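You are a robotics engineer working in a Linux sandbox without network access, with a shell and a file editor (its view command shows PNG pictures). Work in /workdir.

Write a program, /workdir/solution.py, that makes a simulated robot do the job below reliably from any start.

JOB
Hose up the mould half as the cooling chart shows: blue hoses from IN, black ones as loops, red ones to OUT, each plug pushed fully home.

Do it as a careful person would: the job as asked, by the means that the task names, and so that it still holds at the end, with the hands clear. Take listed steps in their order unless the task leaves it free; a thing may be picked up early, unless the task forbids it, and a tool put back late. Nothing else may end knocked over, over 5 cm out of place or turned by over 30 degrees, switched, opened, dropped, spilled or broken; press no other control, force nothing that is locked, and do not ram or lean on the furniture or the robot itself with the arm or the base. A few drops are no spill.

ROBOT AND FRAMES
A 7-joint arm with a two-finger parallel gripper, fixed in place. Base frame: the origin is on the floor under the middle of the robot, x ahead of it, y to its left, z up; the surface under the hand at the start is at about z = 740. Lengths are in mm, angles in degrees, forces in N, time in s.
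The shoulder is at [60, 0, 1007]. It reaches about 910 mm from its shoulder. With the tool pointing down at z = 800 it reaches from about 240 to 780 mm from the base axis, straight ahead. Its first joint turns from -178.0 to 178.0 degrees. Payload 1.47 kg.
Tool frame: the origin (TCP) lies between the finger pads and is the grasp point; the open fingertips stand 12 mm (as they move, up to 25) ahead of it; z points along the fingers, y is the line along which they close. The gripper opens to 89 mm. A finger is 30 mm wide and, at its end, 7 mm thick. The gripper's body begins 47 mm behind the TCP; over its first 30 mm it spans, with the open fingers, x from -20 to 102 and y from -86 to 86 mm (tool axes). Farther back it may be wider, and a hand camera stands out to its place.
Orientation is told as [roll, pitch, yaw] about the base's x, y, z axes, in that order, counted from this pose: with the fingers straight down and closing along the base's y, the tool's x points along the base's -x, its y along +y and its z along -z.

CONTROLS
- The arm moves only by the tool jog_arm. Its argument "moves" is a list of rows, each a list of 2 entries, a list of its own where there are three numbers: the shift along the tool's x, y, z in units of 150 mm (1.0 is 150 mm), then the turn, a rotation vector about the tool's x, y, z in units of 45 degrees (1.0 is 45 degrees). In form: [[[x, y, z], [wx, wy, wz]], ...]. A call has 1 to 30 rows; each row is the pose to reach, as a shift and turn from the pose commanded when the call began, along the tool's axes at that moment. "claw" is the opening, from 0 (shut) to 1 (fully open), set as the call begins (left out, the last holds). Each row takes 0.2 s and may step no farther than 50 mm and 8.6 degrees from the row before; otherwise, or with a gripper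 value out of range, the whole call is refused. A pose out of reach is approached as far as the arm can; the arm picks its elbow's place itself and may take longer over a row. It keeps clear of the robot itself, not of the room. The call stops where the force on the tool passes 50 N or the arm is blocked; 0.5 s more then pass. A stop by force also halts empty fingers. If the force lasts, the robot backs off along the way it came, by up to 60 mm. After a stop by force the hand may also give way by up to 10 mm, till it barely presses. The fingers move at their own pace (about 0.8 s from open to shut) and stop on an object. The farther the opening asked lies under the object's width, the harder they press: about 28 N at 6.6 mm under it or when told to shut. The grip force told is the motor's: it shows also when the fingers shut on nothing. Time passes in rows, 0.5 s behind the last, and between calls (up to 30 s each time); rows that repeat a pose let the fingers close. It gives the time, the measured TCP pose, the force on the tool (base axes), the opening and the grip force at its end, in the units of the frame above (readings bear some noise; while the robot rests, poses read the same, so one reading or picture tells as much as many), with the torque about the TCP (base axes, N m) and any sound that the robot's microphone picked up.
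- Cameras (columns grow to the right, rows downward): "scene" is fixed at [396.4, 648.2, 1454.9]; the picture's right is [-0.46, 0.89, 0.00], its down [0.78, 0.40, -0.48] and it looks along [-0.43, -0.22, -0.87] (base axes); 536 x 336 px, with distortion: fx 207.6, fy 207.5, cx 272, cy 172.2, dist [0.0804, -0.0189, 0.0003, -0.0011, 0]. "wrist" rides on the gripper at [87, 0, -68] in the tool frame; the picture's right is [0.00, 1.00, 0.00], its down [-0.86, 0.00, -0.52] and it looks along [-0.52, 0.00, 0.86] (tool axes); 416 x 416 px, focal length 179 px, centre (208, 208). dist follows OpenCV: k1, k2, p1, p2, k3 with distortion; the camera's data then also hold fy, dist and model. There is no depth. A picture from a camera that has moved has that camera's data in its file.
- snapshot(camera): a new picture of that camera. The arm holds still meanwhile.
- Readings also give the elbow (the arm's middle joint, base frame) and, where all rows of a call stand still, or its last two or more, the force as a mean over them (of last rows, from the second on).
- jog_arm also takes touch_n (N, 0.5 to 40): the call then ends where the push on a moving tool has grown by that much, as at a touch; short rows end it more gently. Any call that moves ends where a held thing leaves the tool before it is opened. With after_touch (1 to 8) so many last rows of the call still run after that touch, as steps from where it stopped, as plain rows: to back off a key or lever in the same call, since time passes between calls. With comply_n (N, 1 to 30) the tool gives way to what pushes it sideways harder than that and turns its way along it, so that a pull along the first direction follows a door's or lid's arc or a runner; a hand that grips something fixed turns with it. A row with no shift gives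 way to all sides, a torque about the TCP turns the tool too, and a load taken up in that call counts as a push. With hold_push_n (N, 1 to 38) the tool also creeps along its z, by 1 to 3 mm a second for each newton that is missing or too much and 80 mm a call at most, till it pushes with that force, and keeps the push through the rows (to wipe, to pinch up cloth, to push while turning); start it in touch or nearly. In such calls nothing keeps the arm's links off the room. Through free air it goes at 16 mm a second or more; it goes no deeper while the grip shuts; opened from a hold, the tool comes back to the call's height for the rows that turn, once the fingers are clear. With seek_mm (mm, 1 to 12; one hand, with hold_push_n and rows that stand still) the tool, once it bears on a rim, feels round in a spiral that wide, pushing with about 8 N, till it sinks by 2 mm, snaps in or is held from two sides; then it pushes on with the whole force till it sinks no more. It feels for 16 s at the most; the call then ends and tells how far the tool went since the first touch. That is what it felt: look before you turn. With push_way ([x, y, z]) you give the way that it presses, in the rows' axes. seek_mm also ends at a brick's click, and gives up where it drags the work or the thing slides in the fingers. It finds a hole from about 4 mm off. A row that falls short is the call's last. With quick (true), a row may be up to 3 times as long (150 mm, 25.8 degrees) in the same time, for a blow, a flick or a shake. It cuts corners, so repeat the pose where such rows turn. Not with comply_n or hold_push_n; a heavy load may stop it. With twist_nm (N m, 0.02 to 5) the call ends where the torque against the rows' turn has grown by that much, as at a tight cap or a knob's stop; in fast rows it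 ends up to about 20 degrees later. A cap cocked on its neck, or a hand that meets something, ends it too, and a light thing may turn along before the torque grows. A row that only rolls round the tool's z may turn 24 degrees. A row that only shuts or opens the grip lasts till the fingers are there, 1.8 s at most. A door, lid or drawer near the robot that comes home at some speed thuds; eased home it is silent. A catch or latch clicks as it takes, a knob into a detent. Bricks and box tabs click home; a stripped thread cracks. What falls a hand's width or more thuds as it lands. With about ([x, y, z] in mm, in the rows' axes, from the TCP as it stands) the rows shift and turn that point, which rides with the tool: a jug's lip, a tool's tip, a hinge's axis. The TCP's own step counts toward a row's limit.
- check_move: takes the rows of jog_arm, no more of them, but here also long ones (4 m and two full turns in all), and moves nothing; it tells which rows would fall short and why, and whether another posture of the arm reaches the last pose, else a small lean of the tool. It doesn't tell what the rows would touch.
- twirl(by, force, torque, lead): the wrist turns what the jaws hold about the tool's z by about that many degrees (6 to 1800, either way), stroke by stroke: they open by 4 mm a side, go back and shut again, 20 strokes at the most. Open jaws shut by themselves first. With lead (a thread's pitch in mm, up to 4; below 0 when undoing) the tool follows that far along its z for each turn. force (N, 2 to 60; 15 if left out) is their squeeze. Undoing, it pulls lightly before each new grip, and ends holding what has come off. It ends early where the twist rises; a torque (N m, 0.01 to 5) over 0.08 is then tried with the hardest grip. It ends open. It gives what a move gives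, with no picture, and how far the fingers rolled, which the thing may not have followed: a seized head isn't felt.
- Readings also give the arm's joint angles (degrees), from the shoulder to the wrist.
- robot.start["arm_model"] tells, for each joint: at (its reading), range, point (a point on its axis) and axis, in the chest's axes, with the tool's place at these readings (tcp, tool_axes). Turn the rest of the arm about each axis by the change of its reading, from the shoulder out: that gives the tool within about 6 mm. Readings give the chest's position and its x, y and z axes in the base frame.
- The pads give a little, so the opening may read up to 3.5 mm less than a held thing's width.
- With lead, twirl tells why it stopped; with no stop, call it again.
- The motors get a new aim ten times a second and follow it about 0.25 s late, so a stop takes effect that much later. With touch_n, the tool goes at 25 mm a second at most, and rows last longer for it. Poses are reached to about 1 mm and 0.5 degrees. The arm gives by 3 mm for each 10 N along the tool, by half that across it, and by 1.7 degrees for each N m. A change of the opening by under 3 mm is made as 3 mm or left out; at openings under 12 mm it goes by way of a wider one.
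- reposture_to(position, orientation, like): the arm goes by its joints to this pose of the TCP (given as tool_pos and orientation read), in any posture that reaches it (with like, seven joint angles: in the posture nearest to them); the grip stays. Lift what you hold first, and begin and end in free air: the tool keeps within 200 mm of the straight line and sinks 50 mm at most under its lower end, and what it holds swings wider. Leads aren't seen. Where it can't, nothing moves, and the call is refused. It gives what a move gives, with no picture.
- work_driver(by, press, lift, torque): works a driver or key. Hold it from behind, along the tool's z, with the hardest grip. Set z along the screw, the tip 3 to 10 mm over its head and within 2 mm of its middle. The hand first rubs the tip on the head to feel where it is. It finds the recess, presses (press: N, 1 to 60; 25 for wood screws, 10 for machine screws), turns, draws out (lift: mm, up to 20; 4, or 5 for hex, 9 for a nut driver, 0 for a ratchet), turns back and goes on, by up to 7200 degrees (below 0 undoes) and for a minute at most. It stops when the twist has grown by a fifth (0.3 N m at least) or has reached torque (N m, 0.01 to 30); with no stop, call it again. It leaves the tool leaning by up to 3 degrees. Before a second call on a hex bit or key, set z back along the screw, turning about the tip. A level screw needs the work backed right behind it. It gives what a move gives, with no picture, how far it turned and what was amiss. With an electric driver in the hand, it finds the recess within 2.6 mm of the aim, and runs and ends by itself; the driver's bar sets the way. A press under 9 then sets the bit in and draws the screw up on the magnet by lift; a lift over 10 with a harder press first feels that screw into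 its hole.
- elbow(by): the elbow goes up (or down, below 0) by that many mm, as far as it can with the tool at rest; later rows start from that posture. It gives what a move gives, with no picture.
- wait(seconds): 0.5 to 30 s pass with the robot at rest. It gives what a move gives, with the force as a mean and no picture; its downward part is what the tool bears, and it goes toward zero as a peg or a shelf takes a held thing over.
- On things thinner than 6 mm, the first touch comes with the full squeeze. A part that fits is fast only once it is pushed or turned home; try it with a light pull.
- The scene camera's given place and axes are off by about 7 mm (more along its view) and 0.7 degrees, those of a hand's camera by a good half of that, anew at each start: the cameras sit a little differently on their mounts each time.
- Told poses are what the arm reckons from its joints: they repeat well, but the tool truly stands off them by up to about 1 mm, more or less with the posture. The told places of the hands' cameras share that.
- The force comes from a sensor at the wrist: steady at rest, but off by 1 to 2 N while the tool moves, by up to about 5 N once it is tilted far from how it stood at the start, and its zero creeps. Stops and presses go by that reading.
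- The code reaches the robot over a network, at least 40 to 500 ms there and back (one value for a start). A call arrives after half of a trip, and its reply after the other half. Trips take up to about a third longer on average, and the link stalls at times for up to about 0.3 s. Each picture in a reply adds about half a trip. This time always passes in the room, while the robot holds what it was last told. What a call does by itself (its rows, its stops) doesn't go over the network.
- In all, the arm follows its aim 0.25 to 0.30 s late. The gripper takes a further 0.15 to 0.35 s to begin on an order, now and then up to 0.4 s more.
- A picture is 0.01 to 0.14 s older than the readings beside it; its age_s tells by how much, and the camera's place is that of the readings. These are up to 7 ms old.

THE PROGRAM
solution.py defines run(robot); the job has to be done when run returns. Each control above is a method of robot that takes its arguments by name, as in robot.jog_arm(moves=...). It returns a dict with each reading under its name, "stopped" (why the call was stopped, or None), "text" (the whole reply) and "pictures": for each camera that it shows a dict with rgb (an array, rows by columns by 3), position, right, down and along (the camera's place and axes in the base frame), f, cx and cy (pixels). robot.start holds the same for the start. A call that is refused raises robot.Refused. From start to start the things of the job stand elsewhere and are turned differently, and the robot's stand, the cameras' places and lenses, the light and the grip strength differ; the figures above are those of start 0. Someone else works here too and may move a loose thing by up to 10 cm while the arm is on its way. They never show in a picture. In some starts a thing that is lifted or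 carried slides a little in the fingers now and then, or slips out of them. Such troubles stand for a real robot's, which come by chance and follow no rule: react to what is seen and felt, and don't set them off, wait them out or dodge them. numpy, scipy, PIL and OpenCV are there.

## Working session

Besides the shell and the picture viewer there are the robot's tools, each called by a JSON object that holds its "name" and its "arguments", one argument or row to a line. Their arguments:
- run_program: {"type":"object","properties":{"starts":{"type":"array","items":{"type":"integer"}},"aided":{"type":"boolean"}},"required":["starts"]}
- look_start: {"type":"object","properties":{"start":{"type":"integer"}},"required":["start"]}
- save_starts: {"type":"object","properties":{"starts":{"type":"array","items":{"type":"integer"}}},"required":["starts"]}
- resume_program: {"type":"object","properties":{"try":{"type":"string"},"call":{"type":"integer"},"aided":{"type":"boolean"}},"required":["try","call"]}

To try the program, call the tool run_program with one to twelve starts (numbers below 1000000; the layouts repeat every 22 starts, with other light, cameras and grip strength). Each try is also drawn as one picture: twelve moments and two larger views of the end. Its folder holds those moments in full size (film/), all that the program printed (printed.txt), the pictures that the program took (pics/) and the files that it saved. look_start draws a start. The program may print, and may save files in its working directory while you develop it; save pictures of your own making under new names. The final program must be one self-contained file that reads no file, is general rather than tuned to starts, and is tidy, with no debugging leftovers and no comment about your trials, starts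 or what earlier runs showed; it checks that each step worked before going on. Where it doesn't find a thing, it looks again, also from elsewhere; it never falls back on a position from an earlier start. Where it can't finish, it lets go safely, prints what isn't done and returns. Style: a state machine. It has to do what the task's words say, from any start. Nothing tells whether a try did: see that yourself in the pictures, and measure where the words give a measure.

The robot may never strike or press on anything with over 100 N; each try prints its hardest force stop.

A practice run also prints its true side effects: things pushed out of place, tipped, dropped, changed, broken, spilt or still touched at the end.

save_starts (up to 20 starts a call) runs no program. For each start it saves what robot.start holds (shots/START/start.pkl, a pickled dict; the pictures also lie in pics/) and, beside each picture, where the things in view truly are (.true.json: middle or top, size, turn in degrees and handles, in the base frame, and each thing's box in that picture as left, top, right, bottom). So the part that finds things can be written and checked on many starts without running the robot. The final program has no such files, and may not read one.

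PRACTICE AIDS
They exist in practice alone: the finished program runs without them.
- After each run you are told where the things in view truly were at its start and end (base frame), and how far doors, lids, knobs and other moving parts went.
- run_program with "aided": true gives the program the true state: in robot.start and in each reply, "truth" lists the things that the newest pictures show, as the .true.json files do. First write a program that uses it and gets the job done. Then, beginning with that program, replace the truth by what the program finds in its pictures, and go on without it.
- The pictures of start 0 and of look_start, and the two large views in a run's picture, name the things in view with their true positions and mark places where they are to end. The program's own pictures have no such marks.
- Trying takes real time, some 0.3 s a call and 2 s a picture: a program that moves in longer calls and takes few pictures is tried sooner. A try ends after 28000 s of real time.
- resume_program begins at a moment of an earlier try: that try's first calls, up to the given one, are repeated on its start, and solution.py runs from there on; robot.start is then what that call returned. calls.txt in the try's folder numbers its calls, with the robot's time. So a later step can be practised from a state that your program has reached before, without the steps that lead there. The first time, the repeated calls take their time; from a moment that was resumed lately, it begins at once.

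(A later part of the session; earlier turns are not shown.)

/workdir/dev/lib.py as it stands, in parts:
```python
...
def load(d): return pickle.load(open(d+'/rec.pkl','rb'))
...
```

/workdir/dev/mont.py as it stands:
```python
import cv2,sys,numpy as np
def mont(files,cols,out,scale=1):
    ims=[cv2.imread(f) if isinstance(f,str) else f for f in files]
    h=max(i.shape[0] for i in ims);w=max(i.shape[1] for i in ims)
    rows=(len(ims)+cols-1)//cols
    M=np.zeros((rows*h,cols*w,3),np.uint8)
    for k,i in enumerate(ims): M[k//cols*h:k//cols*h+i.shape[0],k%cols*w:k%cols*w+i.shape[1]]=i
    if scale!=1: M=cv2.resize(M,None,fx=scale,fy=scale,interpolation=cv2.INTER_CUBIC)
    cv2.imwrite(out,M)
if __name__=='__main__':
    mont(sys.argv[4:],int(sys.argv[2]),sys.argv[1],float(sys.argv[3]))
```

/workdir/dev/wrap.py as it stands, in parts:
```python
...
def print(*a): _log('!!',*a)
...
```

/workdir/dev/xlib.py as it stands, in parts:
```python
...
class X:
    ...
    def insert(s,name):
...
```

```bash
cd /workdir && cat src/50_plugs.py && sed -n 1,80p src/40_rig.py && cat dev/wrap.py dev/build.sh dev/sum.py
```

```text
# ---------------------------------------------------------------------------- plugs

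def shades(rgb, ground):
    """How much each pixel has the colour of each hose, and of brass.  Black is told by
    how much darker than the ground a pixel is."""
    red, green, blue = np.moveaxis(rgb, 2, 0)
    shade = {"brass": ramp((green - blue) / (green + blue + 12.0), 0.05, 0.33),
             "red": ramp((red - green) / (red + green + 12.0), 0.13, 0.44),
             "blue": ramp((blue - red) / (blue + red + 12.0), 0.10, 0.46)}
    shade["red"] *= 1.0 - ramp(shade["brass"], 0.3, 0.9)
    coloured = ramp(sum(shade.values()), 0.0, 0.5)
    shade["black"] = ramp(1.0 - rgb.mean(axis=2) / ground, 0.24, 0.54) * (1.0 - coloured)
    return shade


class Sight:
    """A picture sorted into the colours of the hoses and the brass of their plugs.
    For each colour, `shade` tells how much a pixel has it and `known` whether the pixel
    can tell at all, which it cannot on the hand or on a like-coloured part of the rig."""

    def __init__(self, view, rig):
        self.view = view
        size = int(np.clip(45.0 * view.focal / (view.origin[2] - rig.bench), 15, 75)) | 1
        ground = cv2.morphologyEx(cv2.GaussianBlur(view.grey, (0, 0), 1.0), cv2.MORPH_CLOSE,
                                  np.ones((size, size), np.uint8))
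        self.shade = shades(cv2.GaussianBlur(view.rgb, (0, 0), 0.5), ground)

        def beside(solids):
            mask = cv2.dilate(view.silhouette(solids).astype(np.uint8), np.ones((5, 5), np.uint8))
            return ((mask == 0) & (view.clearance > 2.0)).astype(np.float32)

        blocks = rig.manifolds()
        self.known = {"brass": beside([]), "blue": beside(blocks[:1]), "red": beside(blocks[1:]),
                      "black": beside(blocks + [rig.corners(MOULD), rig.corners(BASE_PLATE)])}


class Plug:
    def __init__(self, colour, centre, yaw, pitch=0.0, quality=0.0):
        self.colour, self.centre = colour, np.array(centre, float)
        self.yaw, self.pitch, self.quality = float(yaw), float(pitch), quality
        self.axis = direction(yaw, pitch)

    def at(self, along):
        return self.centre + np.multiply.outer(along, self.axis)

    def same_as(self, other):
        return np.linalg.norm(self.at([-15.0, 15.0]) - other.at([-15.0, 15.0]), axis=1).max() < 6.0

    def rings(self, profile):
        side = direction(self.yaw + 90.0)
        circle = CIRCLE @ np.array([side, np.cross(self.axis, side)])
        return np.concatenate([self.at(along) + radius * circle for along, radius in profile])


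class PlugPatch:
    """The part of one picture round a plug, for comparing with drawings of it."""

    FINE = 4

    def __init__(self, sight, plug):
        self.view = sight.view
        around = plug.rings(((-23.0, 5.0), (-17.0, 13.0), (14.0, 13.0)))
        uv = self.view.project(around)
        limit = np.array(self.view.grey.shape[::-1])
        self.low = np.clip(np.floor(uv.min(axis=0)) - 3, 0, limit - 4).astype(int)
        high = np.clip(np.ceil(uv.max(axis=0)) + 4, self.low + 4, limit).astype(int)
        self.size = high - self.low
        window = (slice(self.low[1], high[1]), slice(self.low[0], high[0]))
        self.shade = np.stack([sight.shade[c][window] for c in (plug.colour, "brass")])
        self.weight = np.stack([sight.known[c][window] for c in (plug.colour, "brass")])
        others = sum(sight.shade[c][window] for c in ("blue", "red") if c != plug.colour)
        self.weight *= (1.0 - ramp(others, 0.2, 0.7)) * self.view.silhouette([around])[window]

    def draw(self, plug):
        """The shades of its own colour and of brass that a plug gives.  The camera blurs
        colour more than brightness."""
        stub = ((-30.0, HOSE_RADIUS), (-20.0, HOSE_RADIUS))
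        layers = [(stub, plug.colour), (PLUG_BODY, plug.colour), (PLUG_COLLAR, "brass"),
                  (PLUG_FACE, "dull brass"), (PLUG_PIN, "steel")]
        if (self.view.origin - plug.centre) @ plug.axis < PLUG_COLLAR[0][0]:
            layers.reverse()
        canvas = np.full((*(self.size[::-1] * self.FINE), 3), PAINT["bench"], np.uint8)
        for profile, colour in layers:
            uv = (self.view.project(plug.rings(profile)) - self.low + 0.5) * self.FINE - 0.5
            outline = cv2.convexHull((16 * uv.clip(-8000, 8000)).astype(np.int32))
            cv2.fillConvexPoly(canvas, outline, PAINT[colour], shift=4)
        rgb = cv2.resize(canvas, self.size.tolist(), interpolation=cv2.INTER_AREA).astype(np.float32)
        tint = rgb - (rgb @ np.float32([0.3, 0.59, 0.11]))[..., None]
        rgb = cv2.GaussianBlur(rgb - tint, (0, 0), 0.7) + cv2.GaussianBlur(tint, (0, 0), 1.2)
        shade = shades(rgb, 1.1 * PAINT["bench"][0])
        return np.stack([shade[plug.colour], shade["brass"]])

    def errors(self, plug):
        return (self.weight * (self.draw(plug) - self.shade)).ravel()

    def likeness(self, plug):
        """For body and collar: the sums that correlate the drawing with the picture."""
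        drawn, seen = self.draw(plug) * self.weight, self.shade * self.weight
        return [(a * b).sum(axis=(1, 2)) for a, b in ((drawn, seen), (drawn, drawn), (seen, seen))]


def fit_plug(sights, plug, doubt=(20.0, 20.0, 4.0, 40.0, 8.0), frame=np.eye(3)):
    """Move a plug till its drawing matches the pictures.  The doubt tells how far it may
    stray along the axes of frame, in yaw and in pitch."""
    sights = [s for s in sights if s.view.sees(plug.centre)]
    sights = sorted(sights, key=lambda s: np.linalg.norm(s.view.origin - plug.centre))[:4]
    if not sights:
        return Plug(plug.colour, plug.centre, plug.yaw, plug.pitch)

    def placed(x):
        return Plug(plug.colour, plug.centre + frame @ x[:3], plug.yaw + x[3], plug.pitch + x[4])

    def errors(x):
        return np.concatenate([patch.errors(placed(x)) for patch in patches] + [1.5 * x / doubt])

    x, nudges = np.zeros(5), np.diag([0.6, 0.6, 0.6, 2.5, 2.5])
    for _ in range(7):
        patches = [PlugPatch(sight, placed(x)) for sight in sights]
        now = errors(x)
        slope = np.column_stack([(errors(x + d) - errors(x - d)) / (2 * d.sum()) for d in nudges])
        step = -np.linalg.solve(slope.T @ slope, slope.T @ now)
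        cost, share = min((np.sum(errors(x + share * step) ** 2), share) for share in (3.0, 1.5, 0.6))
        if cost > 0.998 * (now @ now):
            break
        x = x + share * step
    fitted = placed(x)
    both, drawn, seen = np.sum([patch.likeness(fitted) for patch in patches], axis=0)
    fitted.quality = float(np.min(both / np.sqrt((drawn + 1.0) * (np.maximum(seen, 0.5 * drawn) + 1.0))))
    return fitted


def collar_slide(view, plug):
    """How far a plug between the fingers lies off its place, across the line of sight, as
    told by the edge between its body and its collar.  None if no such edge shows."""
    _, sideways, tool = view.pose.axes.T
    edge = plug.at(PLUG_COLLAR[0][0]) - PLUG_COLLAR[0][1] * tool
    across = unit(np.cross(sideways, edge - view.origin))
    offsets = np.arange(-18.0, 18.0, 0.25)
    points = edge + offsets[:, None, None] * across + np.linspace(-3.0, 3.0, 7)[:, None] * sideways
    brass = sample(shades(view.rgb, 255.0)["brass"], view.project(points)).mean(axis=1)
    step = np.correlate(brass, np.r_[np.full(16, -1.0), 0.0, np.ones(16)] / 16.0, "valid")
    return offsets[16 + step.argmax()] if step.max() > 0.4 else None


# ---------------------------------------------------------------------------- the rig

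class Rig:
    def __init__(self, origin, yaw):
        self.origin, self.yaw = np.array(origin, float), float(yaw)
        self.inward, self.left = direction(yaw), direction(yaw + 90.0)
        self.axes = np.column_stack([self.inward, self.left, UP])
        self.bench = self.origin[2] - PORT_HEIGHT

    def local(self, points):
        return (points - self.origin) @ self.axes

    def world(self, *local):
        return self.origin + self.axes @ local

    def above_bench(self, ahead, left, height):
        return self.world(ahead, left, height - PORT_HEIGHT)

    def port(self, name):
        return self.world(0.0, PORTS[name], 0.0)

    def corners(self, box, side=1):
        return self.origin + (np.array(list(itertools.product(*zip(*box)))) * [1, side, 1]) @ self.axes.T

    def manifolds(self):
        """The corners of the IN block and of the OUT block."""
        return [self.corners(MANIFOLD, side) for side in (1, -1)]

    def clearance(self, pose, opening):
        """How near the hand comes to the rig."""
        points = self.local(pose.position + hand_points(opening) @ pose.axes.T)
        points[:, 1] = np.abs(points[:, 1])
        low, high = np.array([MOULD, MOULD_TOP, BASE_PLATE, GUIDE_PIN, MANIFOLD, PIPE]).swapaxes(0, 1)
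        outside = np.maximum(low - points[:, None], points[:, None] - high).clip(0.0)
        return np.sqrt((outside ** 2).sum(axis=2).min())

    def seated(self, colour, name):
        """A plug as it sits home in a port."""
        return Plug(colour, self.port(name) - 10.0 * self.inward, self.yaw)


def manifold_masks(view):
    """Where the picture shows thick blue things and thick red things."""
    red, green, blue = np.moveaxis(view.rgb, 2, 0)
    masks = []
    for mask in ((blue > 1.9 * red) & (blue > 1.4 * green) & (blue > 35),
                 (red > 2.1 * green) & (red > 2.1 * blue) & (red > 45)):
        mask = cv2.morphologyEx(mask.astype(np.uint8), cv2.MORPH_CLOSE, np.ones((3, 3), np.uint8))
        mask = ndimage.binary_fill_holes(mask).astype(np.uint8)
        masks.append(cv2.morphologyEx(mask, cv2.MORPH_OPEN, np.ones((9, 9), np.uint8)))
    return masks


def manifold_spots(view):
    """For blue and for red, where blocks of a manifold's size stand on the bench."""
    spots = []
    for mask in manifold_masks(view):
        count, labels = cv2.connectedComponents(mask)
        found = []
        for label in range(1, count):
            points = view.on_level(np.argwhere(labels == label)[:, ::-1], NOMINAL_BENCH + 65.0)
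            spread = np.sqrt(np.abs(np.linalg.eigvalsh(np.cov(points[:, :2].T))))
            middle = points.mean(axis=0)
            if 9.0 < spread[0] and spread[1] < 60.0 and np.hypot(*middle[:2]) < 1000.0:
                found.append(middle)
        spots.append(found)
    return spots


def rough_rig(views):
    """The rig as told by a blue and a red block at the right distance, or None."""
    blues, reds = ([spot for spots in column for spot in spots]
                   for column in zip(*map(manifold_spots, views)))
    pairs = []
    for blue, red in itertools.product(blues, reds):
        middle, yaw = (blue + red) / 2, compass(blue - red) - 90.0
        error = abs(np.linalg.norm(blue - red) - MANIFOLD_SPAN)
        if error < 70.0 and abs(wrap(compass(middle) - yaw)) < 60.0:


# ======== dev wrapper
import pickle as _pk, time as _tm
_LIMIT=[1900,7];_NT=[0];_REC=[];_J=[None]
_photo=Arm.photograph
def _photograph(self,lens):
    r=self.robot.snapshot(camera='wrist');J=_J[0]
    _REC.append(dict(tag=J.state,pic=dict(r['pictures']['wrist']),truth=r.get('truth'),pose=(self.reading['tool_pos'],self.reading['orientation']),q=self.reading['joint angles'],width=self.width,clock=self.reading['clock'],step=J.nstep,held=J.held and (J.held.centre,J.held.pitch)))
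    J.truth=r.get('truth')
    return View(r['pictures']['wrist'],lens,self.pose,self.width)
Arm.photograph=_photograph
def _log(*a): _LOG.append(' '.join(map(str,a)))
_LOG=[]
_print=print
def print(*a): _log('!!',*a)
def _L(p): return _J[0].rig.local(p).round().astype(int).tolist()
def _R(v,n=1): return np.round(v,n).tolist()
def _state(name):
    f=getattr(Job,name)
    def g(self):
        self.state=name;self.nstep+=1;t=self.arm.reading['clock']
        if name=='drag':
            d=self.drag_plan;_log('  drag',_L(d.grip.point),_R(d.shift@self.rig.axes,0),'o',d.grip.opening,'pr',d.grip.pose.pitch,d.grip.pose.roll,'cost',_R([d.grip.cost,d.cost]))
        if name=='take':
            p=self.grip.plug;_log('  take',p.colour,_L(p.centre),round(wrap(p.yaw-self.rig.yaw)),round(p.pitch),'cost',_R(self.grip.cost),'->',self.port,*(('landing',_L(self.lay_plan.landing),_R(self.lay_plan.cost)) if self.lay_plan else ()),'lean',self.hose.lean,*(('pull',_L(self.pull[-1].position)) if self.pull else ()))
        if name=='survey' and (t>_LIMIT[0] or _NT[0]>_LIMIT[1]): raise SystemExit('dev abort')
        if name=='recover': _NT[0]+=1
        try: return f(self)
        finally:
            if name=='measure_rig': _pk.dump((self.rig.origin,self.rig.yaw,self.lens),open('cal.pkl','wb'))
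            if name=='survey': _log('  plugs',len(self.plugs))
            if not name.startswith('choose'): _log(self.nstep,name,'t',round(t),'-',round(self.arm.reading['clock']),'pics',len(_REC),'calls',_N[0],'q',[round(x) for x in self.arm.reading['joint angles']],'w',self.arm.width)
    g.__name__=name;setattr(Job,name,g)
for _n in 'find_rig measure_rig read_chart survey choose choose_hose choose_grip drag take pull_free lay carry plug_in recover finish'.split(): _state(_n)
_cs=collar_slide
def collar_slide(view,plug):
    s=_cs(view,plug);J=_J[0];P=view.pose;T=[np.array(t['centre']) for t in J.truth or [] if 'plug' in t['name']]
    _log('  slide',s,'held',_R(J.held.centre[::2]),*(('true',_R((min(T,key=lambda c:np.linalg.norm(c-plug.centre))-P.position)@P.axes)) if T else ()));return s
_FULL=False;_mv=Arm.move;_TR=[]
def _move(self,*a,**k):
    s=_mv(self,*a,**k);J=_J[0]
    if s: _log('  stop:',s,_L(self.pose.position),_R(self.force@J.rig.axes))
    if J.state=='plug_in' and J.unloaded is not None:
        _TR.append(f"{J.rig.local(J.held_plug().at(PLUG_HALF))[0]:.1f}:{-((self.force-J.unloaded)@J.rig.inward):.0f}{self.heard}")
        if _FULL: _TR[-1]+=f"{_R(((self.force-J.unloaded)@J.rig.axes)[1:],0)}T{_R(np.array(self.reading['ft_torque'])@J.rig.axes,2)}p{self.pose.pitch:.1f}y{self.pose.yaw-J.rig.yaw-180:.1f}\n    "
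    elif self.heard: _log('  heard',self.heard)
    return s
Arm.move=_move
_push=Job.push
def _p(self,*a,**k):
    _TR.clear();r=_push(self,*a,**k);_log('  push',self.port,a,r,*(_TR[-2:] if r and a==(0,0) else _TR[2:]),'off',_R(self.rig.local(self.held_plug().at(PLUG_HALF))[1:]-[PORTS[self.port],0]));return r
Job.push=_p
_N=[0]
class _Robot:
    def __init__(s,r): s._r=r
    def __getattr__(s,n):
        v=getattr(s._r,n)
        if n in('start','Refused'): return v
        def f(*a,**k): _N[0]+=1;return v(*a,**k)
        return f
def run(robot):
    J=_J[0]=Job(_Robot(robot));J.nstep=0;J.truth=None
    try:
        if '_hook' in globals(): _hook(J)
        J.run()
    except SystemExit as e: _log(e)
    except Exception:
        import traceback;_log(traceback.format_exc())
    finally:
        open('log.txt','w').write('\n'.join(_LOG)+'\n');_pk.dump(_REC,open('rec.pkl','wb'))
#!/bin/bash
# build.sh [dev] [extra.py]
cd /workdir; if [ "$1" = dev ]; then cat src/*.py dev/wrap.py $2 > solution.py; else cat src/*.py > solution.py; fi
python3 -c "import ast;ast.parse(open('solution.py').read())" && wc -l solution.py
import sys,re,glob
# compact summary: one token per step, details for anything odd
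for d in sys.argv[1:]:
  for f in sorted(glob.glob(f'/workdir/runs/{d}*/log.txt')):
    out=[];T=0
    for l in open(f):
        l=l.rstrip().replace(', ',',')
        m=re.match(r'(\d+) (\w+) t (\d+) - (\d+)',l)
        if m:
            T=m[4]
            if m[2]=='survey': out.append(f'\n s{m[1]}({N})')
            continue
        if l.startswith('  plugs'): N=l.split()[1];continue
        m=re.match(r'  take (\w+) (\S+) (\S+) (\S+) cost (\S+) -> (.*?) (landing|lean)',l)
        if m: out.append(f'{m[1][:3]}{m[2]}y{m[3]}c{m[5]}>{m[6]}'+(' pull' if 'pull' in l else ''));continue
        m=re.match(r'  slide (\S+) held (\S+)( true (\S+))?',l)
        if m:
            if m[1]=='None' or abs(float(m[1]))>2.1: out.append(f'slide {m[1]} {m[2]} {m[4]}')
            continue
        m=re.match(r'  push .* \(0,0\) True (\S+) (\S+)',l)
        if m: out.append('ok'+m[1].split(':')[1]);continue
        if 'chart shows' in l:
            if l.count('IN A to 1')+l.count('IN B to 3')+l.count('2 to 5')+l.count('4 to 7')+l.count('6 to OUT A')+l.count('8 to OUT B')==6: continue
        l=re.sub(r"stopped in row \d+: the force on the tool changed.*got","touch",l)
        out.append(l.strip()[:260])
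    s=' '.join(out)
    if '-v' not in sys.argv:
        L=s.split('\n');s='\n'.join(x for x in L if not re.fullmatch(r' s\d+\(\d+\) \S+( [AB])?( pull)? ok\d+ ?',x) and x.strip())
        s+='\n snap '+' '.join(re.findall(r'ok(\d+)',' '.join(L)))
    print('==',f.split('/')[-2],'T',T);print(s)
```

```bash
cd /workdir && python3 dev/sum.py 019 && cat dev/t_inhand.py dev/x3.py dev/x2.py
```

```text
== 019_start15 T 1180
 s13(11) drag [-211,390,-39] [46.0,20.0,0.0] o 26.0 pr -15.0 0.0 cost [1.0,1.3] 
 s31(9) drag [-194,314,-39] [46.0,20.0,0.0] o 26.0 pr -15.0 9.0 cost [2.4,2.8] 
 s83(2) drag [-62,-364,-38] [-88.0,19.0,0.0] o 20.0 pr 0.0 0.0 cost [0.5,1.0] 
 s102(0) !! All hoses are plugged in.
 snap 18 20 24 25 25 34 15 18 29 26 22 19
== 019_start16 T 1162
 s54(5) bla[-202,-170,-39]y-110c0.1>7 push 7 (0,0) False -4.5:-0 -1.5:-0 0.8:3 1.0:7 0.9:15 0.9:18 -6.7:-0 off [-0.2,-0.6] push 7 (0,4) False -3.9:-0 -1.2:0 1.2:2 2.2:5 3.4:9 3.9:14 4.3:19 4.7:24 4.9:28 5.0:33 5.4:37 6.9:37 8.5:38 9.2:38 -7.2:0 off [-0.1,3.3] push 7 (0,-4) False -4.0:0 -1.1:-0 1.9:0 3.1:3 3.1:10 3.1:14 3.2:21 -7.6:-0 off [-0.5,-4.0] push 7 (4,0) False -4.6:0 -1.3:0 1.9:-0 3.3:4 3.4:11 3.4:14 3.2:21 -6.9:0 off [4.3,-0.6] push 7 (-4,0) False -4.7:0 -1.4:0 2.0:0 3.4:3 3.4:9 3.4:15 3.1:21 -6.9:-0 off [-4.4,-0.8] push 7 (0,8) False -4.5:0 -0.9:0 1.6:0 3.2:4 3.3:11 3.3:14 3.3:21 -7.3:0 off [-0.3,7.1] push 7 (0,-8) False -4.6:0 -1.0:0 1.5:0 3.2:3 3.2:9 3.2:14 3.3:21 -6.8:0 off [0.2,-8.6] !! plug_in: the plug did not go into port 7 
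 s67(4) drag [-98,-171,-44] [-132.0,28.0,0.0] o 20.0 pr 0.0 0.0 cost [0.8,1.4] stop: touch [-98,-171,-22] [-0.0,-0.3,0.8] 
 s100(0) !! All hoses are plugged in.
 snap 23 17 27 27 23 28 16 38 16 26 21 30
== 019_start20 T 1232
 s70(3) red[-226,-307,-40]y-107c0.2>OUT A push OUT A (0,0) False -2.5:0 0.6:0 1.1:5 1.2:9 1.1:13 1.2:17 4.6:18 4.9:23 4.9:24 5.0:29 5.2:33 5.3:36 5.9:39 11.6:33 -5.4:-0 off [-1.2,1.0] push OUT A (0,4) False -2.0:0 1.0:0 3.2:0 6.7:0 7.6:4 8.6:7 9.4:10 9.7:14 10.9:17 11.0:20 11.3:25 11.5:30 11.5:31 12.2:36 -5.5:0 off [-1.2,4.8] push OUT A (0,-4) False -2.6:0 0.5:0 3.7:0 6.9:1 6.9:5 7.0:10 7.0:12 7.0:17 -5.7:-0 off [-1.3,-3.3] push OUT A (4,0) False -2.5:0 0.5:0 3.3:0 6.8:0 7.0:5 7.0:8 9.5:9 9.8:14 10.6:17 10.7:19 11.0:24 11.1:28 11.5:32 11.9:35 -5.3:-0 off [2.5,0.4] push OUT A (-4,0) False -2.7:0 0.4:0 3.9:0 6.4:0 6.9:5 6.9:8 7.0:13 7.0:17 7.0:22 -5.7:0 off [-6.0,0.1] push OUT A (0,8) False -2.3:0 0.1:0 3.7:0 6.4:0 7.0:4 7.0:9 7.0:12 7.0:17 -5.5:0 off [-1.8,8.4] push OUT A (0,-8) False -2.5:0 0.4:0 3.6:0 6.7:-0 7.0:5 7.0:7 7.1:12 7.1:16 7.3:21 -5.2:-0 off [-1.6,-7.5] !! plug_in: the plug did not go into port OUT A 
 s97(0) !! All hoses are plugged in.
 snap 24 29 24 25 18 25 21 38 18 29 18 22
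== 019_start4 T 1845
 s4(12) drag [-37,5,-40] [-73.0,-53.0,0.0] o 26.0 pr -15.0 22.0 cost [2.1,2.6] 
 s9(12) blu[-110,-55,-39]y-100c0.6>IN A pull push IN A (0,0) False 0.9:7 0.8:14 0.7:19 -4.1:-0 off [-0.6,1.1] push IN A (0,4) False -2.1:0 0.7:1 0.7:8 0.8:13 0.7:19 -3.8:0 off [-0.6,5.2] push IN A (0,-4) False -1.4:-0 0.6:0 2.4:5 3.3:8 3.5:16 3.8:17 4.4:22 5.1:27 5.5:31 6.1:34 6.4:37 6.7:37 7.4:38 8.0:38 -4.5:-0 off [-0.5,-2.8] push IN A (4,0) False -1.8:0 1.5:0 2.4:4 2.4:10 2.4:16 2.3:21 -4.7:-0 off [3.7,0.7] push IN A (-4,0) False -2.1:0 1.0:0 2.3:4 2.4:10 2.3:16 2.4:22 -4.5:0 off [-4.7,1.4] push IN A (0,8) False -1.8:0 1.2:0 2.3:4 2.3:10 2.3:16 2.3:18 -4.5:0 off [-0.7,9.1] push IN A (0,-8) False -1.9:0 1.5:0 2.2:5 2.3:11 2.3:15 2.2:21 -5.0:-0 off [-0.4,-7.2] !! plug_in: the plug did not go into port IN A 
 s19(12) blu[-109,326,-40]y59c0.6>1 pull slide 2.25 [10.1,19.2] [11.6,0.6,19.5] ok22 
 s34(10) drag [13,385,-44] [-181.0,-38.0,0.0] o 20.0 pr 0.0 0.0 cost [0.7,1.7] 
 s82(4) drag [-108,-153,-44] [-88.0,-19.0,0.0] o 20.0 pr 0.0 0.0 cost [0.5,1.0] 
 s101(2) drag [-51,-124,-40] [-132.0,28.0,0.0] o 26.0 pr 15.0 -16.0 cost [1.5,2.2] stop: touch [-128,-112,11] [4.9,-0.2,-0.3] !! drag: the arm fell short of its aim (touch) stop: touch [-125,-113,-12] [2.7,-0.4,0.9] 
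 s107(2) drag [-115,-146,-44] [-88.0,19.0,0.0] o 20.0 pr 0.0 0.0 cost [0.6,1.0] stop: touch [-136,-145,7] [5.1,-2.0,0.1] !! drag: the arm fell short of its aim (touch) 
 s113(2) drag [-110,-255,-44] [-93.0,-160.0,0.0] o 20.0 pr 0.0 0.0 cost [0.8,1.8] 
 s132(0) !! All hoses are plugged in.
 snap 22 16 28 21 22 18 28 18 15 26 28 17
== 019_start6 T 1268
 s4(12) drag [-36,-53,-40] [-88.0,-19.0,0.0] o 26.0 pr 15.0 22.0 cost [1.9,2.3] 
 s9(12) blu[-124,-79,-40]y-81c0.0>1 pull slide 4.0 [10.3,17.7] [13.2,1.3,19.0] !! carry: the plug has slid in the fingers 
 s32(10) drag [-134,41,-40] [-73.0,53.0,0.0] o 26.0 pr 0.0 0.0 cost [0.2,0.6] 
 s107(0) !! All hoses are plugged in.
 snap 21 24 29 24 29 25 27 16 19 32 26 24
== 019_start7 T 1108
 s4(12) drag [-37,-5,-40] [-73.0,-53.0,0.0] o 26.0 pr 15.0 22.0 cost [2.3,2.8] 
 s22(10) drag [16,382,-43] [-181.0,38.0,0.0] o 20.0 pr 0.0 0.0 cost [0.6,1.5] 
 s55(6) bla[-226,-124,-41]y103c0.0>7 pull heard thud,thud ok19 
 s70(2) drag [-83,-142,-44] [-73.0,-53.0,0.0] o 20.0 pr 0.0 0.0 cost [0.7,1.2] 
 s89(0) !! choose_hose: no red hose was found 
 s93(0) !! choose_hose: no red hose was found 
 s97(0) !! choose_hose: no red hose was found 
 s101(0) !! choose_hose: no red hose was found 
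 s105(0) !! choose_hose: no red hose was found 
 s109(0) !! choose_hose: no red hose was found 
 s113(0) !! choose_hose: no red hose was found 
 s117(0) !! choose_hose: no red hose was found dev abort
 snap 15 32 30 18 18 24 19 27 24 18
import sys,re; sys.path.insert(0,'/workdir/dev')
from lib import *
first=True
for d in sorted(glob.glob(f'/workdir/runs/{sys.argv[1]}*')):
    R=load(d);L=open(d+'/log.txt').read().split('\n');o=[]
    for r in R:
        if r['tag']!='carry': continue
        p,q=r['pose'];P=Pose(p,q[2],-q[1],q[0]);c,lean=r['held'];w=P.position+P.axes@c
        T=[t for t in r['truth'] if 'plug' in t['name']]
        if not T: continue
        t=min(T,key=lambda t:np.linalg.norm(t['centre']-w))
        if first: print(t);first=False
        e=(t['centre']-w)@P.axes
        i=next(k for k,l in enumerate(L) if l.startswith(f"{r['step']} carry"));m=re.match(r'  push (.*) \(0, 0\) (\w+) (\S+)',L[i+1])
        if m and np.linalg.norm(e)<9: o.append(f"{m[1]}:{m[3] if m[2]=='True' else 'FAIL'} e{e[0]:.1f},{e[2]:.1f} t{t['tilt']:.0f} w{r['width']}")
    print(d[-7:],*o,sep=' | ')
    del R


def _setup(J,d,colour,port,held,lean=0.0):
    o,y,J.lens=_pk.load(open(f'/workdir/runs/{d}/cal.pkl','rb'));J.rig=Rig(o,y);J.port=port;J.held=Plug(colour,[held[0],0,held[1]],0.0,lean);J.state='x';J.arm.opening=0.0
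def _truth(J):
    J.arm.photograph(J.lens);w=J.held_plug().centre;T=[t for t in J.truth if 'plug' in t['name']]
    t=min(T,key=lambda t:np.linalg.norm(t['centre']-w));return f"true e{_R((t['centre']-w)@J.arm.pose.axes)} rig{_R(J.rig.local(np.array(t['centre']))-[0,PORTS[J.port],0])} t{t['tilt']}"
def _hook(J):
    _setup(J,'019_start15','blue','1',(10.2,17.9));arm,rig=J.arm,J.rig
    def pose(depth,left,up,pitch,yaw):
        p=port_pose(rig,J.port,J.held);p=Pose(p.position,p.yaw+yaw,p.pitch-pitch,p.roll)
        return p.shifted(rig.port(J.port)+rig.axes@[depth,left,up]-p.position-p.axes@J.held.at(PLUG_HALF))
    def push(pitch,yaw,limit=36):
        arm.move(pose(-9,0,0,pitch,yaw),step=12.);arm.move(pose(-4,0,0,pitch,yaw),rest=2);f0=arm.force;o=np.array([-4.,0,0]);f=np.zeros(3);tr=[]
        while o[0]<34:
            s=3. if -f[0]<9 else 1.2
            o+=[s,.25*f[1],.25*f[2]+.27*s*(-f[0]>2.5)];arm.move(pose(*o,pitch,yaw),rest=1);f=(arm.force-f0)@rig.axes
            tr.append(f"{rig.local(J.held_plug().at(PLUG_HALF))[0]:.1f}:{-f[0]:.0f}"+arm.heard)
            if 'snap' in arm.heard or -f[0]>limit: break
        _log('pitch',pitch,'yaw',yaw,*tr[-4:],'lat',_R(f[1:]),'off',_R(o[1:]))
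        return o,f0
    def out(o,f0,pitch,yaw):
        arm.move(pose(9,o[1],0,pitch,yaw),rest=1);m=0
        for d in np.arange(6,-30,-3.):
            arm.move(pose(d,o[1],0,pitch,yaw),rest=1);f=(arm.force-f0)@rig.inward;m=max(m,f)
            if d<0 and f<2: break
        arm.move(pose(-15,0,0,pitch,yaw),rest=1);_log('  pull',round(m),_truth(J))
    def on(o,f0,pitch,limit=44):
        f=np.zeros(3);tr=[]
        for k in range(30):
            s=3. if -f[0]<9 else 2.
            o+=[s,.25*f[1],.25*f[2]+.27*s*(-f[0]>2.5)];st=arm.move(pose(*o,pitch,0),rest=1);f=(arm.force-f0)@rig.axes
            tr.append(f"{rig.local(J.held_plug().at(PLUG_HALF))[0]:.1f}:{-f[0]:.0f}"+arm.heard)
            if 'snap' in arm.heard or -f[0]>limit or st: break
        _log('   on',*tr,'lat',_R(f[1:]),'off',_R(o[1:]),_truth(J));return o
    def relax(f0,pitch):
        for k in range(3):
            f=(arm.force-f0)@rig.axes;arm.move(arm.aim.shifted(rig.axes@(f*[.3,.2,.2]+[.9,0,0])),rest=1)
        _log('   relaxed',_R((arm.force-f0)@rig.axes),_truth(J))
    for pitch,back,down in ((-6,0,0),(-6,28,5),(9,28,5),(-6,22,3),(9,0,0)):
        o,f0=push(pitch,0,limit=20);relax(f0,pitch);arm.grip(21.)
        o=np.array([5.-back,0,-down]);arm.move(pose(*o,2,0),step=8.,rest=1);_log('   open',_truth(J));arm.grip(0.);_log('   shut w',arm.width,_R((arm.force-f0)@rig.axes),_truth(J))
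        o=on(o,f0,2);relax(f0,2);arm.grip(24.);arm.move(pose(9.5,0,0,0,0),step=8.,rest=1);arm.grip(0.)
        out(np.zeros(3),f0,0,0)
    raise SystemExit


def _setup(J,d,colour,port,held,lean=0.0):
    o,y,J.lens=_pk.load(open(f'/workdir/runs/{d}/cal.pkl','rb'));J.rig=Rig(o,y);J.port=port;J.held=Plug(colour,[held[0],0,held[1]],0.0,lean);J.state='x';J.arm.opening=0.0
def _truth(J):
    J.arm.photograph(J.lens);w=J.held_plug().centre;T=[t for t in J.truth if 'plug' in t['name']]
    t=min(T,key=lambda t:np.linalg.norm(t['centre']-w));return f"true e{_R((t['centre']-w)@J.arm.pose.axes)} rig{_R(J.rig.local(np.array(t['centre']))-[0,PORTS[J.port],0])} t{t['tilt']}"
def _hook(J):
    _setup(J,'019_start15','blue','1',(10.2,17.9));arm,rig=J.arm,J.rig
    def pose(depth,left,up,pitch,yaw):
        p=port_pose(rig,J.port,J.held);p=Pose(p.position,p.yaw+yaw,p.pitch-pitch,p.roll)
        return p.shifted(rig.port(J.port)+rig.axes@[depth,left,up]-p.position-p.axes@J.held.at(PLUG_HALF))
    def push(pitch,yaw,limit=36):
        arm.move(pose(-9,0,0,pitch,yaw),step=12.);arm.move(pose(-4,0,0,pitch,yaw),rest=2);f0=arm.force;o=np.array([-4.,0,0]);f=np.zeros(3);tr=[]
        while o[0]<34:
            s=3. if -f[0]<9 else 1.2
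            o+=[s,.25*f[1],.25*f[2]+.27*s*(-f[0]>2.5)];arm.move(pose(*o,pitch,yaw),rest=1);f=(arm.force-f0)@rig.axes
            tr.append(f"{rig.local(J.held_plug().at(PLUG_HALF))[0]:.1f}:{-f[0]:.0f}"+arm.heard)
            if 'snap' in arm.heard or -f[0]>limit: break
        _log('pitch',pitch,'yaw',yaw,*tr[-4:],'lat',_R(f[1:]),'off',_R(o[1:]))
        return o,f0
    def out(o,f0,pitch,yaw):
        arm.move(pose(9,o[1],0,pitch,yaw),rest=1);m=0
        for d in np.arange(6,-30,-3.):
            arm.move(pose(d,o[1],0,pitch,yaw),rest=1);f=(arm.force-f0)@rig.inward;m=max(m,f)
            if d<0 and f<2: break
        arm.move(pose(-15,0,0,pitch,yaw),rest=1);_log('  pull',round(m),_truth(J))
    _log(_truth(J))
    for pitch,yaw in ((0,0),(2,0),(5,0),(-3,0),(8,0),(-6,0),(2,4),(11,0),(-9,0),(2,8)):
        out(*push(pitch,yaw),pitch,yaw)
    o,f0=push(1,0,limit=11);_log(_truth(J))
    arm.move(pose(6,o[1],0,1,0),rest=1);arm.grip(21.);_log('released',_truth(J));arm.move(arm.aim,rest=10);_log(_truth(J))
    raise SystemExit
```

```bash
cd /workdir && grep -n "" runs/019_start7/log.txt | sed -n 60,100p | cut -c1-220; cat dev/lib.py dev/replay.py dev/show.py dev/t_cross.py dev/t_plan2.py
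```

```text
60:48 plug_in t 517 - 538 pics 88 calls 321 q [-17, 33, -3, 76, 2, 71, -20] w 88.8
61:  plugs 7
62:49 survey t 538 - 553 pics 95 calls 335 q [-68, 14, 12, 109, 25, 45, -73] w 88.8
63:  take black [-211, 164, -41] 117 -1 cost 0.0 -> 2 lean 0.0
64:  slide 1.5 held [10.4, 17.9] true [11.4, 0.4, 18.0]
65:52 take t 553 - 575 pics 99 calls 350 q [-2, 8, -3, 141, 0, 32, -120] w 16.4
66:  slide 1.5 held [10.4, 17.9] true [11.3, -0.3, 17.7]
67:53 carry t 575 - 583 pics 100 calls 352 q [3, 24, -12, 108, 6, 49, -13] w 16.0
68:  push 2 (0, 0) True 5.2:24 9.1:21snap off [0.0, -0.1]
69:54 plug_in t 583 - 605 pics 100 calls 369 q [2, 28, -12, 85, 5, 68, -10] w 88.8
70:  plugs 6
71:55 survey t 605 - 621 pics 107 calls 383 q [-69, 14, 12, 110, 26, 45, -74] w 88.8
72:  take black [-226, -124, -41] 103 -6 cost 0.0 -> 7 landing [-190, 120, -40] 0.0 lean 0.0 pull [-209, 136, 77]
73:  slide 1.25 held [10.5, 18.4] true [11.2, -0.5, 19.1]
74:59 take t 621 - 641 pics 111 calls 396 q [-42, 22, 3, 121, -2, 38, -139] w 16.0
75:60 pull_free t 641 - 653 pics 111 calls 397 q [-24, -3, 17, 139, 1, 44, -111] w 15.6
76:  heard thud, thud
77:61 lay t 653 - 670 pics 111 calls 401 q [-36, 38, 11, 84, -8, 59, 36] w 16.0
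78:  slide 1.5 held [10.5, 18.4] true [11.3, 0.4, 18.5]
79:62 carry t 670 - 672 pics 112 calls 403 q [-45, 37, 22, 89, -16, 57, -18] w 15.6
80:  push 7 (0, 0) True 5.2:19 8.8:16snap off [-0.1, 0.6]
81:63 plug_in t 672 - 693 pics 112 calls 419 q [-38, 43, 21, 62, -14, 77, -19] w 88.8
82:  plugs 3
83:64 survey t 693 - 708 pics 119 calls 433 q [-68, 14, 12, 109, 26, 46, -73] w 88.8
84:  take black [-201, 83, -41] 111 -1 cost 0.0 -> 4 lean 0.0
85:  slide 0.75 held [9.7, 18.2] true [10.3, -0.0, 17.9]
86:67 take t 708 - 727 pics 123 calls 446 q [-27, 12, 12, 136, -4, 33, -125] w 16.4
87:  slide 0.25 held [9.7, 18.2] true [10.1, -0.2, 18.0]
88:68 carry t 727 - 736 pics 124 calls 448 q [-16, 26, -1, 103, 1, 50, -18] w 16.8
89:  push 4 (0, 0) True 5.4:27 9.1:25snap off [0.0, 0.4]
90:69 plug_in t 736 - 759 pics 124 calls 466 q [-14, 31, -1, 79, 1, 70, -16] w 88.8
91:  plugs 2
92:70 survey t 759 - 772 pics 131 calls 480 q [-67, 14, 11, 109, 26, 46, -74] w 88.8
93:  drag [-83, -142, -44] [-73.0, -53.0, 0.0] o 20.0 pr 0.0 0.0 cost [0.7, 1.2]
94:74 drag t 772 - 800 pics 131 calls 490 q [-37, 26, -3, 88, 1, 67, 32] w 88.8
95:  plugs 2
96:75 survey t 800 - 816 pics 138 calls 504 q [-68, 11, 10, 114, 28, 46, -76] w 88.8
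97:  take red [-187, -105, -41] 107 -1 cost 0.0 -> OUT A landing [-221, 27, -40] 0.0 lean 6.0
98:  slide 0.5 held [10.3, 20.1] true [10.8, 0.3, 20.0]
99:79 take t 816 - 835 pics 142 calls 517 q [-40, 28, 5, 109, 2, 48, -145] w 16.8
100:80 lay t 835 - 858 pics 142 calls 521 q [-34, 52, -7, 60, 6, 69, 19] w 16.8
import glob,pickle,sys,cv2,numpy as np
sys.path.insert(0,'/workdir/dev')
from mont import mont
_src=''.join(open(f).read() for f in sorted(glob.glob('/workdir/src/*.py')))
open('/tmp/sol_all.py','w').write(_src)
exec(compile(_src,'/tmp/sol_all.py','exec'),globals())
def load(d): return pickle.load(open(d+'/rec.pkl','rb'))
def im(r): return cv2.cvtColor(np.array(r['pic']['rgb']),cv2.COLOR_RGB2BGR)
def mkview(r,lens=np.zeros(7)):
    p,o=r['pose'];return View(r['pic'],lens,Pose(p,o[2],-o[1],o[0]),r['width'])
import os
def calib(d):
    f=d+'/cal.pkl'
    if os.path.exists(f): o,y,lens=pickle.load(open(f,'rb')); return Rig(o,y),lens
    R=load(d);rig=rough_rig([mkview(r) for r in R if r['tag']=='find']);V=[mkview(r) for r in R if r['tag']=='survey'];rig,_=match_manifolds(V,rig)
    rig,lens=measure_rig([mkview(r) for r in R if r['tag']=='cal']+V[4:7],rig,np.zeros(7));pickle.dump((rig.origin,rig.yaw,lens),open(f,'wb'));return rig,lens
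def true_plugs(recs):
    T={}
    for r in recs:
        for t in r['truth'] or []: T[(t['name'],tuple(t['centre']))]=t
    ends=[(t['name'],np.array(c)) for t in T.values() if 'corners' in t for c in t['corners']];out=[]
    for t in T.values():
        if 'plug' in t['name']:
            c=np.array(t['centre']);out.append((t['name'].split()[0],c,t['yaw'],t['tilt']))
    return out
def ortho(V,rig,s=2.0):
    a,l=np.mgrid[60:-460:-s,620:-620:-s];P=rig.origin+np.stack([a,l,0*a-44],-1)@rig.axes.T
    best=np.zeros(a.shape);I=np.zeros(a.shape+(3,))
    for v in V:
        uv=v.project(P);w=v.shows(uv)/np.linalg.norm(P-v.origin,axis=-1)*(((P-v.origin)@v.axes[:,2])>10)
        m=w>best;best[m]=w[m]
        for c in range(3): I[...,2-c][m]=sample(v.rgb[...,c],uv)[m]
    return I.clip(0,255).astype(np.uint8)

DIRS=[f'/workdir/runs/01{4 if k<11 else 5}_start{k}' for k in range(22)]
def top(sc,scale=1.0):
    c={k:v[:24].max(0) for k,v in sc.cells.items()}
    I=np.full(c['red'].shape+(3,),210.)
    for k,col in (('black',(0,0,0)),('blue',(230,70,0)),('red',(0,0,230)),('brass',(0,190,230))):
        a=ramp(c[k],.3,.8)[...,None];I=I*(1-a)+a*np.array(col)
    I=cv2.resize(I[::-1,::-1].astype(np.uint8),None,fx=scale,fy=scale);H,W=I.shape[:2]
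    def px(p):
        a,l,_=((p-sc.corner)@sc.rig.axes/sc.CELL+.5).T*scale;return np.stack([W-l,H-a],-1).round().astype(np.int32)
    for b in sc.rig.manifolds()+[sc.rig.corners(MOULD)]: cv2.polylines(I,[cv2.convexHull(px(b))],True,(90,90,90),1)
    return I,px
import sys,time; sys.path.insert(0,'/workdir/dev')
from lib import *
def scene_at(d,step,R=None):
    d='/workdir/runs/'+d;R=R or load(d);rig,lens=calib(d)
    sc=Scene([Sight(mkview(r,lens),rig) for r in R if r['step']==step],rig);return sc,[r for r in R if r['step']==step]
if __name__=='__main__':
    IM=[]
    for a in sys.argv[1:]:
        d,step,*seated=a.split(':');sc,S=scene_at(d,int(step));P=sc.loose_plugs();I,px=top(sc,1.25)
        print(a,[(p.colour[:3],*sc.rig.local(p.centre).round().astype(int).tolist(),round(p.quality,2)) for p in P])
        for p in P: cv2.arrowedLine(I,px(p.at(-20.)).tolist(),px(p.at(35.)).tolist(),(0,150,0),1,tipLength=.3)
        for s in seated:
            c,n=s.split(',');e,path=sc.follow(sc.rig.seated(c,n),[p for p in P if p.colour==c]);cv2.polylines(I,[px(path)],False,(255,0,255),1);print(e and sc.rig.local(e.centre).round())
        IM.append(I[25:])
    mont(IM,2,'/workdir/dev/b.png')
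import sys; sys.path.insert(0,'/workdir/dev')
from lib import *
d='/workdir/runs/'+sys.argv[1];R=load(d);I=[]
for a in sys.argv[2:]:
    if a.startswith('s'): I+=[im(r) for r in R if r['step']==int(a[1:])]
    else: I.append(im(R[int(a)]))
mont(I,3,'/workdir/dev/a.png')
import sys,time; sys.path.insert(0,'/workdir/dev')
from lib import *
IM=[]
for k in map(int,sys.argv[1:]):
    d=DIRS[k];R=load(d);rig,lens=calib(d)
    sc=Scene([Sight(mkview(r,lens),rig) for r in R if r['tag']=='survey'],rig);P=sc.loose_plugs();H=loose_hoses(sc,P)
    I,px=top(sc,1.0);out=[]
    for a,b in itertools.combinations(H,2):
        D=np.linalg.norm(a.path[:,None,:2]-b.path[None,:,:2],axis=2)
        if D.min()<7:
            i,j=np.unravel_index(D.argmin(),D.shape);out.append((a.colour,b.colour,rig.local(a.path[i])[:2].round().astype(int).tolist(),round(a.path[i,2]-b.path[j,2],1),int((D.min(1)<7).sum())))
            cv2.circle(I,px(a.path[i]).tolist(),6,(0,160,0),1)
    print(k,len(P),out)
    cv2.putText(I,str(k),(5,40),0,.6,(0,0,0),1);IM.append(I[25:])
    pickle.dump([(h.colour,rig.local(h.path)) for h in H],open(f'/workdir/dev/paths{k}.pkl','wb'))
mont(IM,3,f'/workdir/dev/c{sys.argv[1]}.png')
import sys,time; sys.path.insert(0,'/workdir/dev')
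from lib import *
IM=[]
for k in map(int,sys.argv[1:]):
    d=DIRS[k];R=load(d);rig,lens=calib(d);S=[Sight(mkview(r,lens),rig) for r in R if r['tag']=='survey'];sc=Scene(S,rig);P=sc.loose_plugs()
    I,px=top(sc,1.0);out=[];H=loose_hoses(sc,P,0.);keep=sc.cells['any'].copy()
    for h in H:
        g=cheapest(h.firm_grips);s=h.colour[:3]+str([round(float(x.cost),1) for x in h.firm_grips])
        if g.cost<1.2:
            sc.forget(h.path);W=pull_out(sc,h,g,[o for o in H if o is not h]);sc.cells['any']=keep.copy()
            cv2.circle(I,px(g.point).tolist(),5,(0,140,0),1)
            if W: cv2.arrowedLine(I,px(g.point).tolist(),px(W[-1].position).tolist(),(0,140,0),1);s+=f' pull{30*len(W)}'
        else:
            D=cheapest(drags(sc,h))
            if D is None: s+=' NONE'
            else:
                s+=f' drag {D.grip.cost:.1f} {D.cost:.1f} o{D.grip.opening:.0f} p{D.grip.pose.pitch:.0f} r{D.grip.pose.roll:.0f}'
                cv2.arrowedLine(I,px(D.grip.point).tolist(),px(D.grip.point+D.shift).tolist(),(200,0,200),1)
        if ' ' in s.split(']')[1]: out.append(s)
    print(k,*out,sep=' | ')
    cv2.putText(I,str(k),(5,40),0,.6,(0,0,0),1);IM.append(I[25:])
mont(IM,3,f'/workdir/dev/c{sys.argv[1]}.png')
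```

```bash
cd /workdir && sed -n 392,404p runs/019_start7/calls.txt | cut -c1-200; python3 dev/replay.py 019_start7:55 019_start7:64; python3 - <<'E'
import sys; sys.path.insert(0,'/workdir/dev')
from lib import *
R=load('/workdir/runs/019_start7')
r=[r for r in R if r['step']==55][4]
for t in r['truth']: print({k:(v if k!='corners' else v) for k,v in t.items() if k not in('box',)})
E
```

```text
392 635.7 s jog_arm
393 637.9 s jog_arm
394 639.8 s jog_arm
395 641.4 s jog_arm
396 641.4 s snapshot
397 653.4 s jog_arm
398 663.2 s jog_arm
399 664.6 s jog_arm
400 666.2 s jog_arm
401 670.3 s jog_arm
402 672.5 s jog_arm
403 672.6 s snapshot
404 675.2 s jog_arm
019_start7:55 [('red', -15, -398, -40, 0.96), ('red', -164, -59, -41, 0.94), ('bla', -226, -124, -41, 0.94), ('red', -244, -408, -42, 0.94), ('red', -110, -51, -41, 0.93), ('bla', -190, -420, -42, 0.91)]
019_start7:64 [('red', -14, -398, -41, 0.95), ('red', -111, -51, -41, 0.93), ('bla', -201, 83, -41, 0.92)]
{'name': 'blue hose', 'centre': [579.0, -30.0, 778.0], 'corners': [[556.0, 25.0, 775.0], [549.0, -83.0, 772.0], [645.0, -121.0, 787.0], [645.0, 65.0, 788.0]], 'top_z': 788.0}
{'name': 'blue hose plug', 'centre': [665.0, 65.0, 788.0], 'size': [17.0, 17.0, 40.0], 'yaw': -76.0, 'tilt': 90, 'foot_top_z': [779.0, 797.0]}
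{'name': 'blue hose plug', 'centre': [665.0, -121.0, 788.0], 'size': [17.0, 17.0, 40.0], 'yaw': -93.0, 'tilt': 91, 'foot_top_z': [777.0, 799.0]}
{'name': 'blue hose', 'centre': [574.0, 32.0, 775.0], 'corners': [[558.0, 87.0, 771.0], [530.0, 0.0, 764.0], [645.0, -37.0, 788.0], [645.0, 108.0, 787.0]], 'top_z': 788.0}
{'name': 'blue hose plug', 'centre': [664.0, -37.0, 788.0], 'size': [17.0, 17.0, 40.0], 'yaw': 91.0, 'tilt': 90, 'foot_top_z': [778.0, 798.0]}
{'name': 'blue hose plug', 'centre': [665.0, 107.0, 788.0], 'size': [17.0, 17.0, 40.0], 'yaw': -159.0, 'tilt': 91, 'foot_top_z': [779.0, 797.0]}
{'name': 'black hose', 'centre': [588.0, -147.0, 782.0], 'corners': [[563.0, -117.0, 781.0], [554.0, -186.0, 777.0], [645.0, -205.0, 788.0], [645.0, -79.0, 789.0]], 'top_z': 789.0}
{'name': 'black hose plug', 'centre': [665.0, -79.0, 788.0], 'size': [17.0, 17.0, 40.0], 'yaw': -94.0, 'tilt': 89, 'foot_top_z': [777.0, 800.0]}
{'name': 'black hose plug', 'centre': [664.0, -205.0, 788.0], 'size': [17.0, 17.0, 40.0], 'yaw': -108.0, 'tilt': 90, 'foot_top_z': [779.0, 797.0]}
{'name': 'black hose', 'centre': [469.0, -455.0, 747.0], 'corners': [[451.0, -326.0, 749.0], [482.0, -585.0, 748.0], [482.0, -585.0, 748.0], [451.0, -326.0, 749.0]], 'top_z': 751.0}
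{'name': 'black hose plug', 'centre': [448.0, -307.0, 748.0], 'size': [17.0, 17.0, 40.0], 'yaw': 0.0, 'tilt': 87, 'foot_top_z': [736.0, 760.0]}
{'name': 'red hose', 'centre': [464.0, -416.0, 745.0], 'corners': [[433.0, -572.0, 748.0], [433.0, -572.0, 748.0], [506.0, -262.0, 748.0], [506.0, -262.0, 748.0]], 'top_z': 749.0}
{'name': 'red hose plug', 'centre': [511.0, -243.0, 748.0], 'size': [17.0, 17.0, 40.0], 'yaw': 172.0, 'tilt': 88, 'foot_top_z': [736.0, 760.0]}
{'name': 'red hose', 'centre': [610.0, -409.0, 745.0], 'corners': [[568.0, -254.0, 748.0], [655.0, -563.0, 748.0], [655.0, -563.0, 748.0], [568.0, -254.0, 748.0]], 'top_z': 748.0}
{'name': 'red hose plug', 'centre': [564.0, -235.0, 748.0], 'size': [17.0, 17.0, 40.0], 'yaw': 11.0, 'tilt': 90, 'foot_top_z': [737.0, 759.0]}
```

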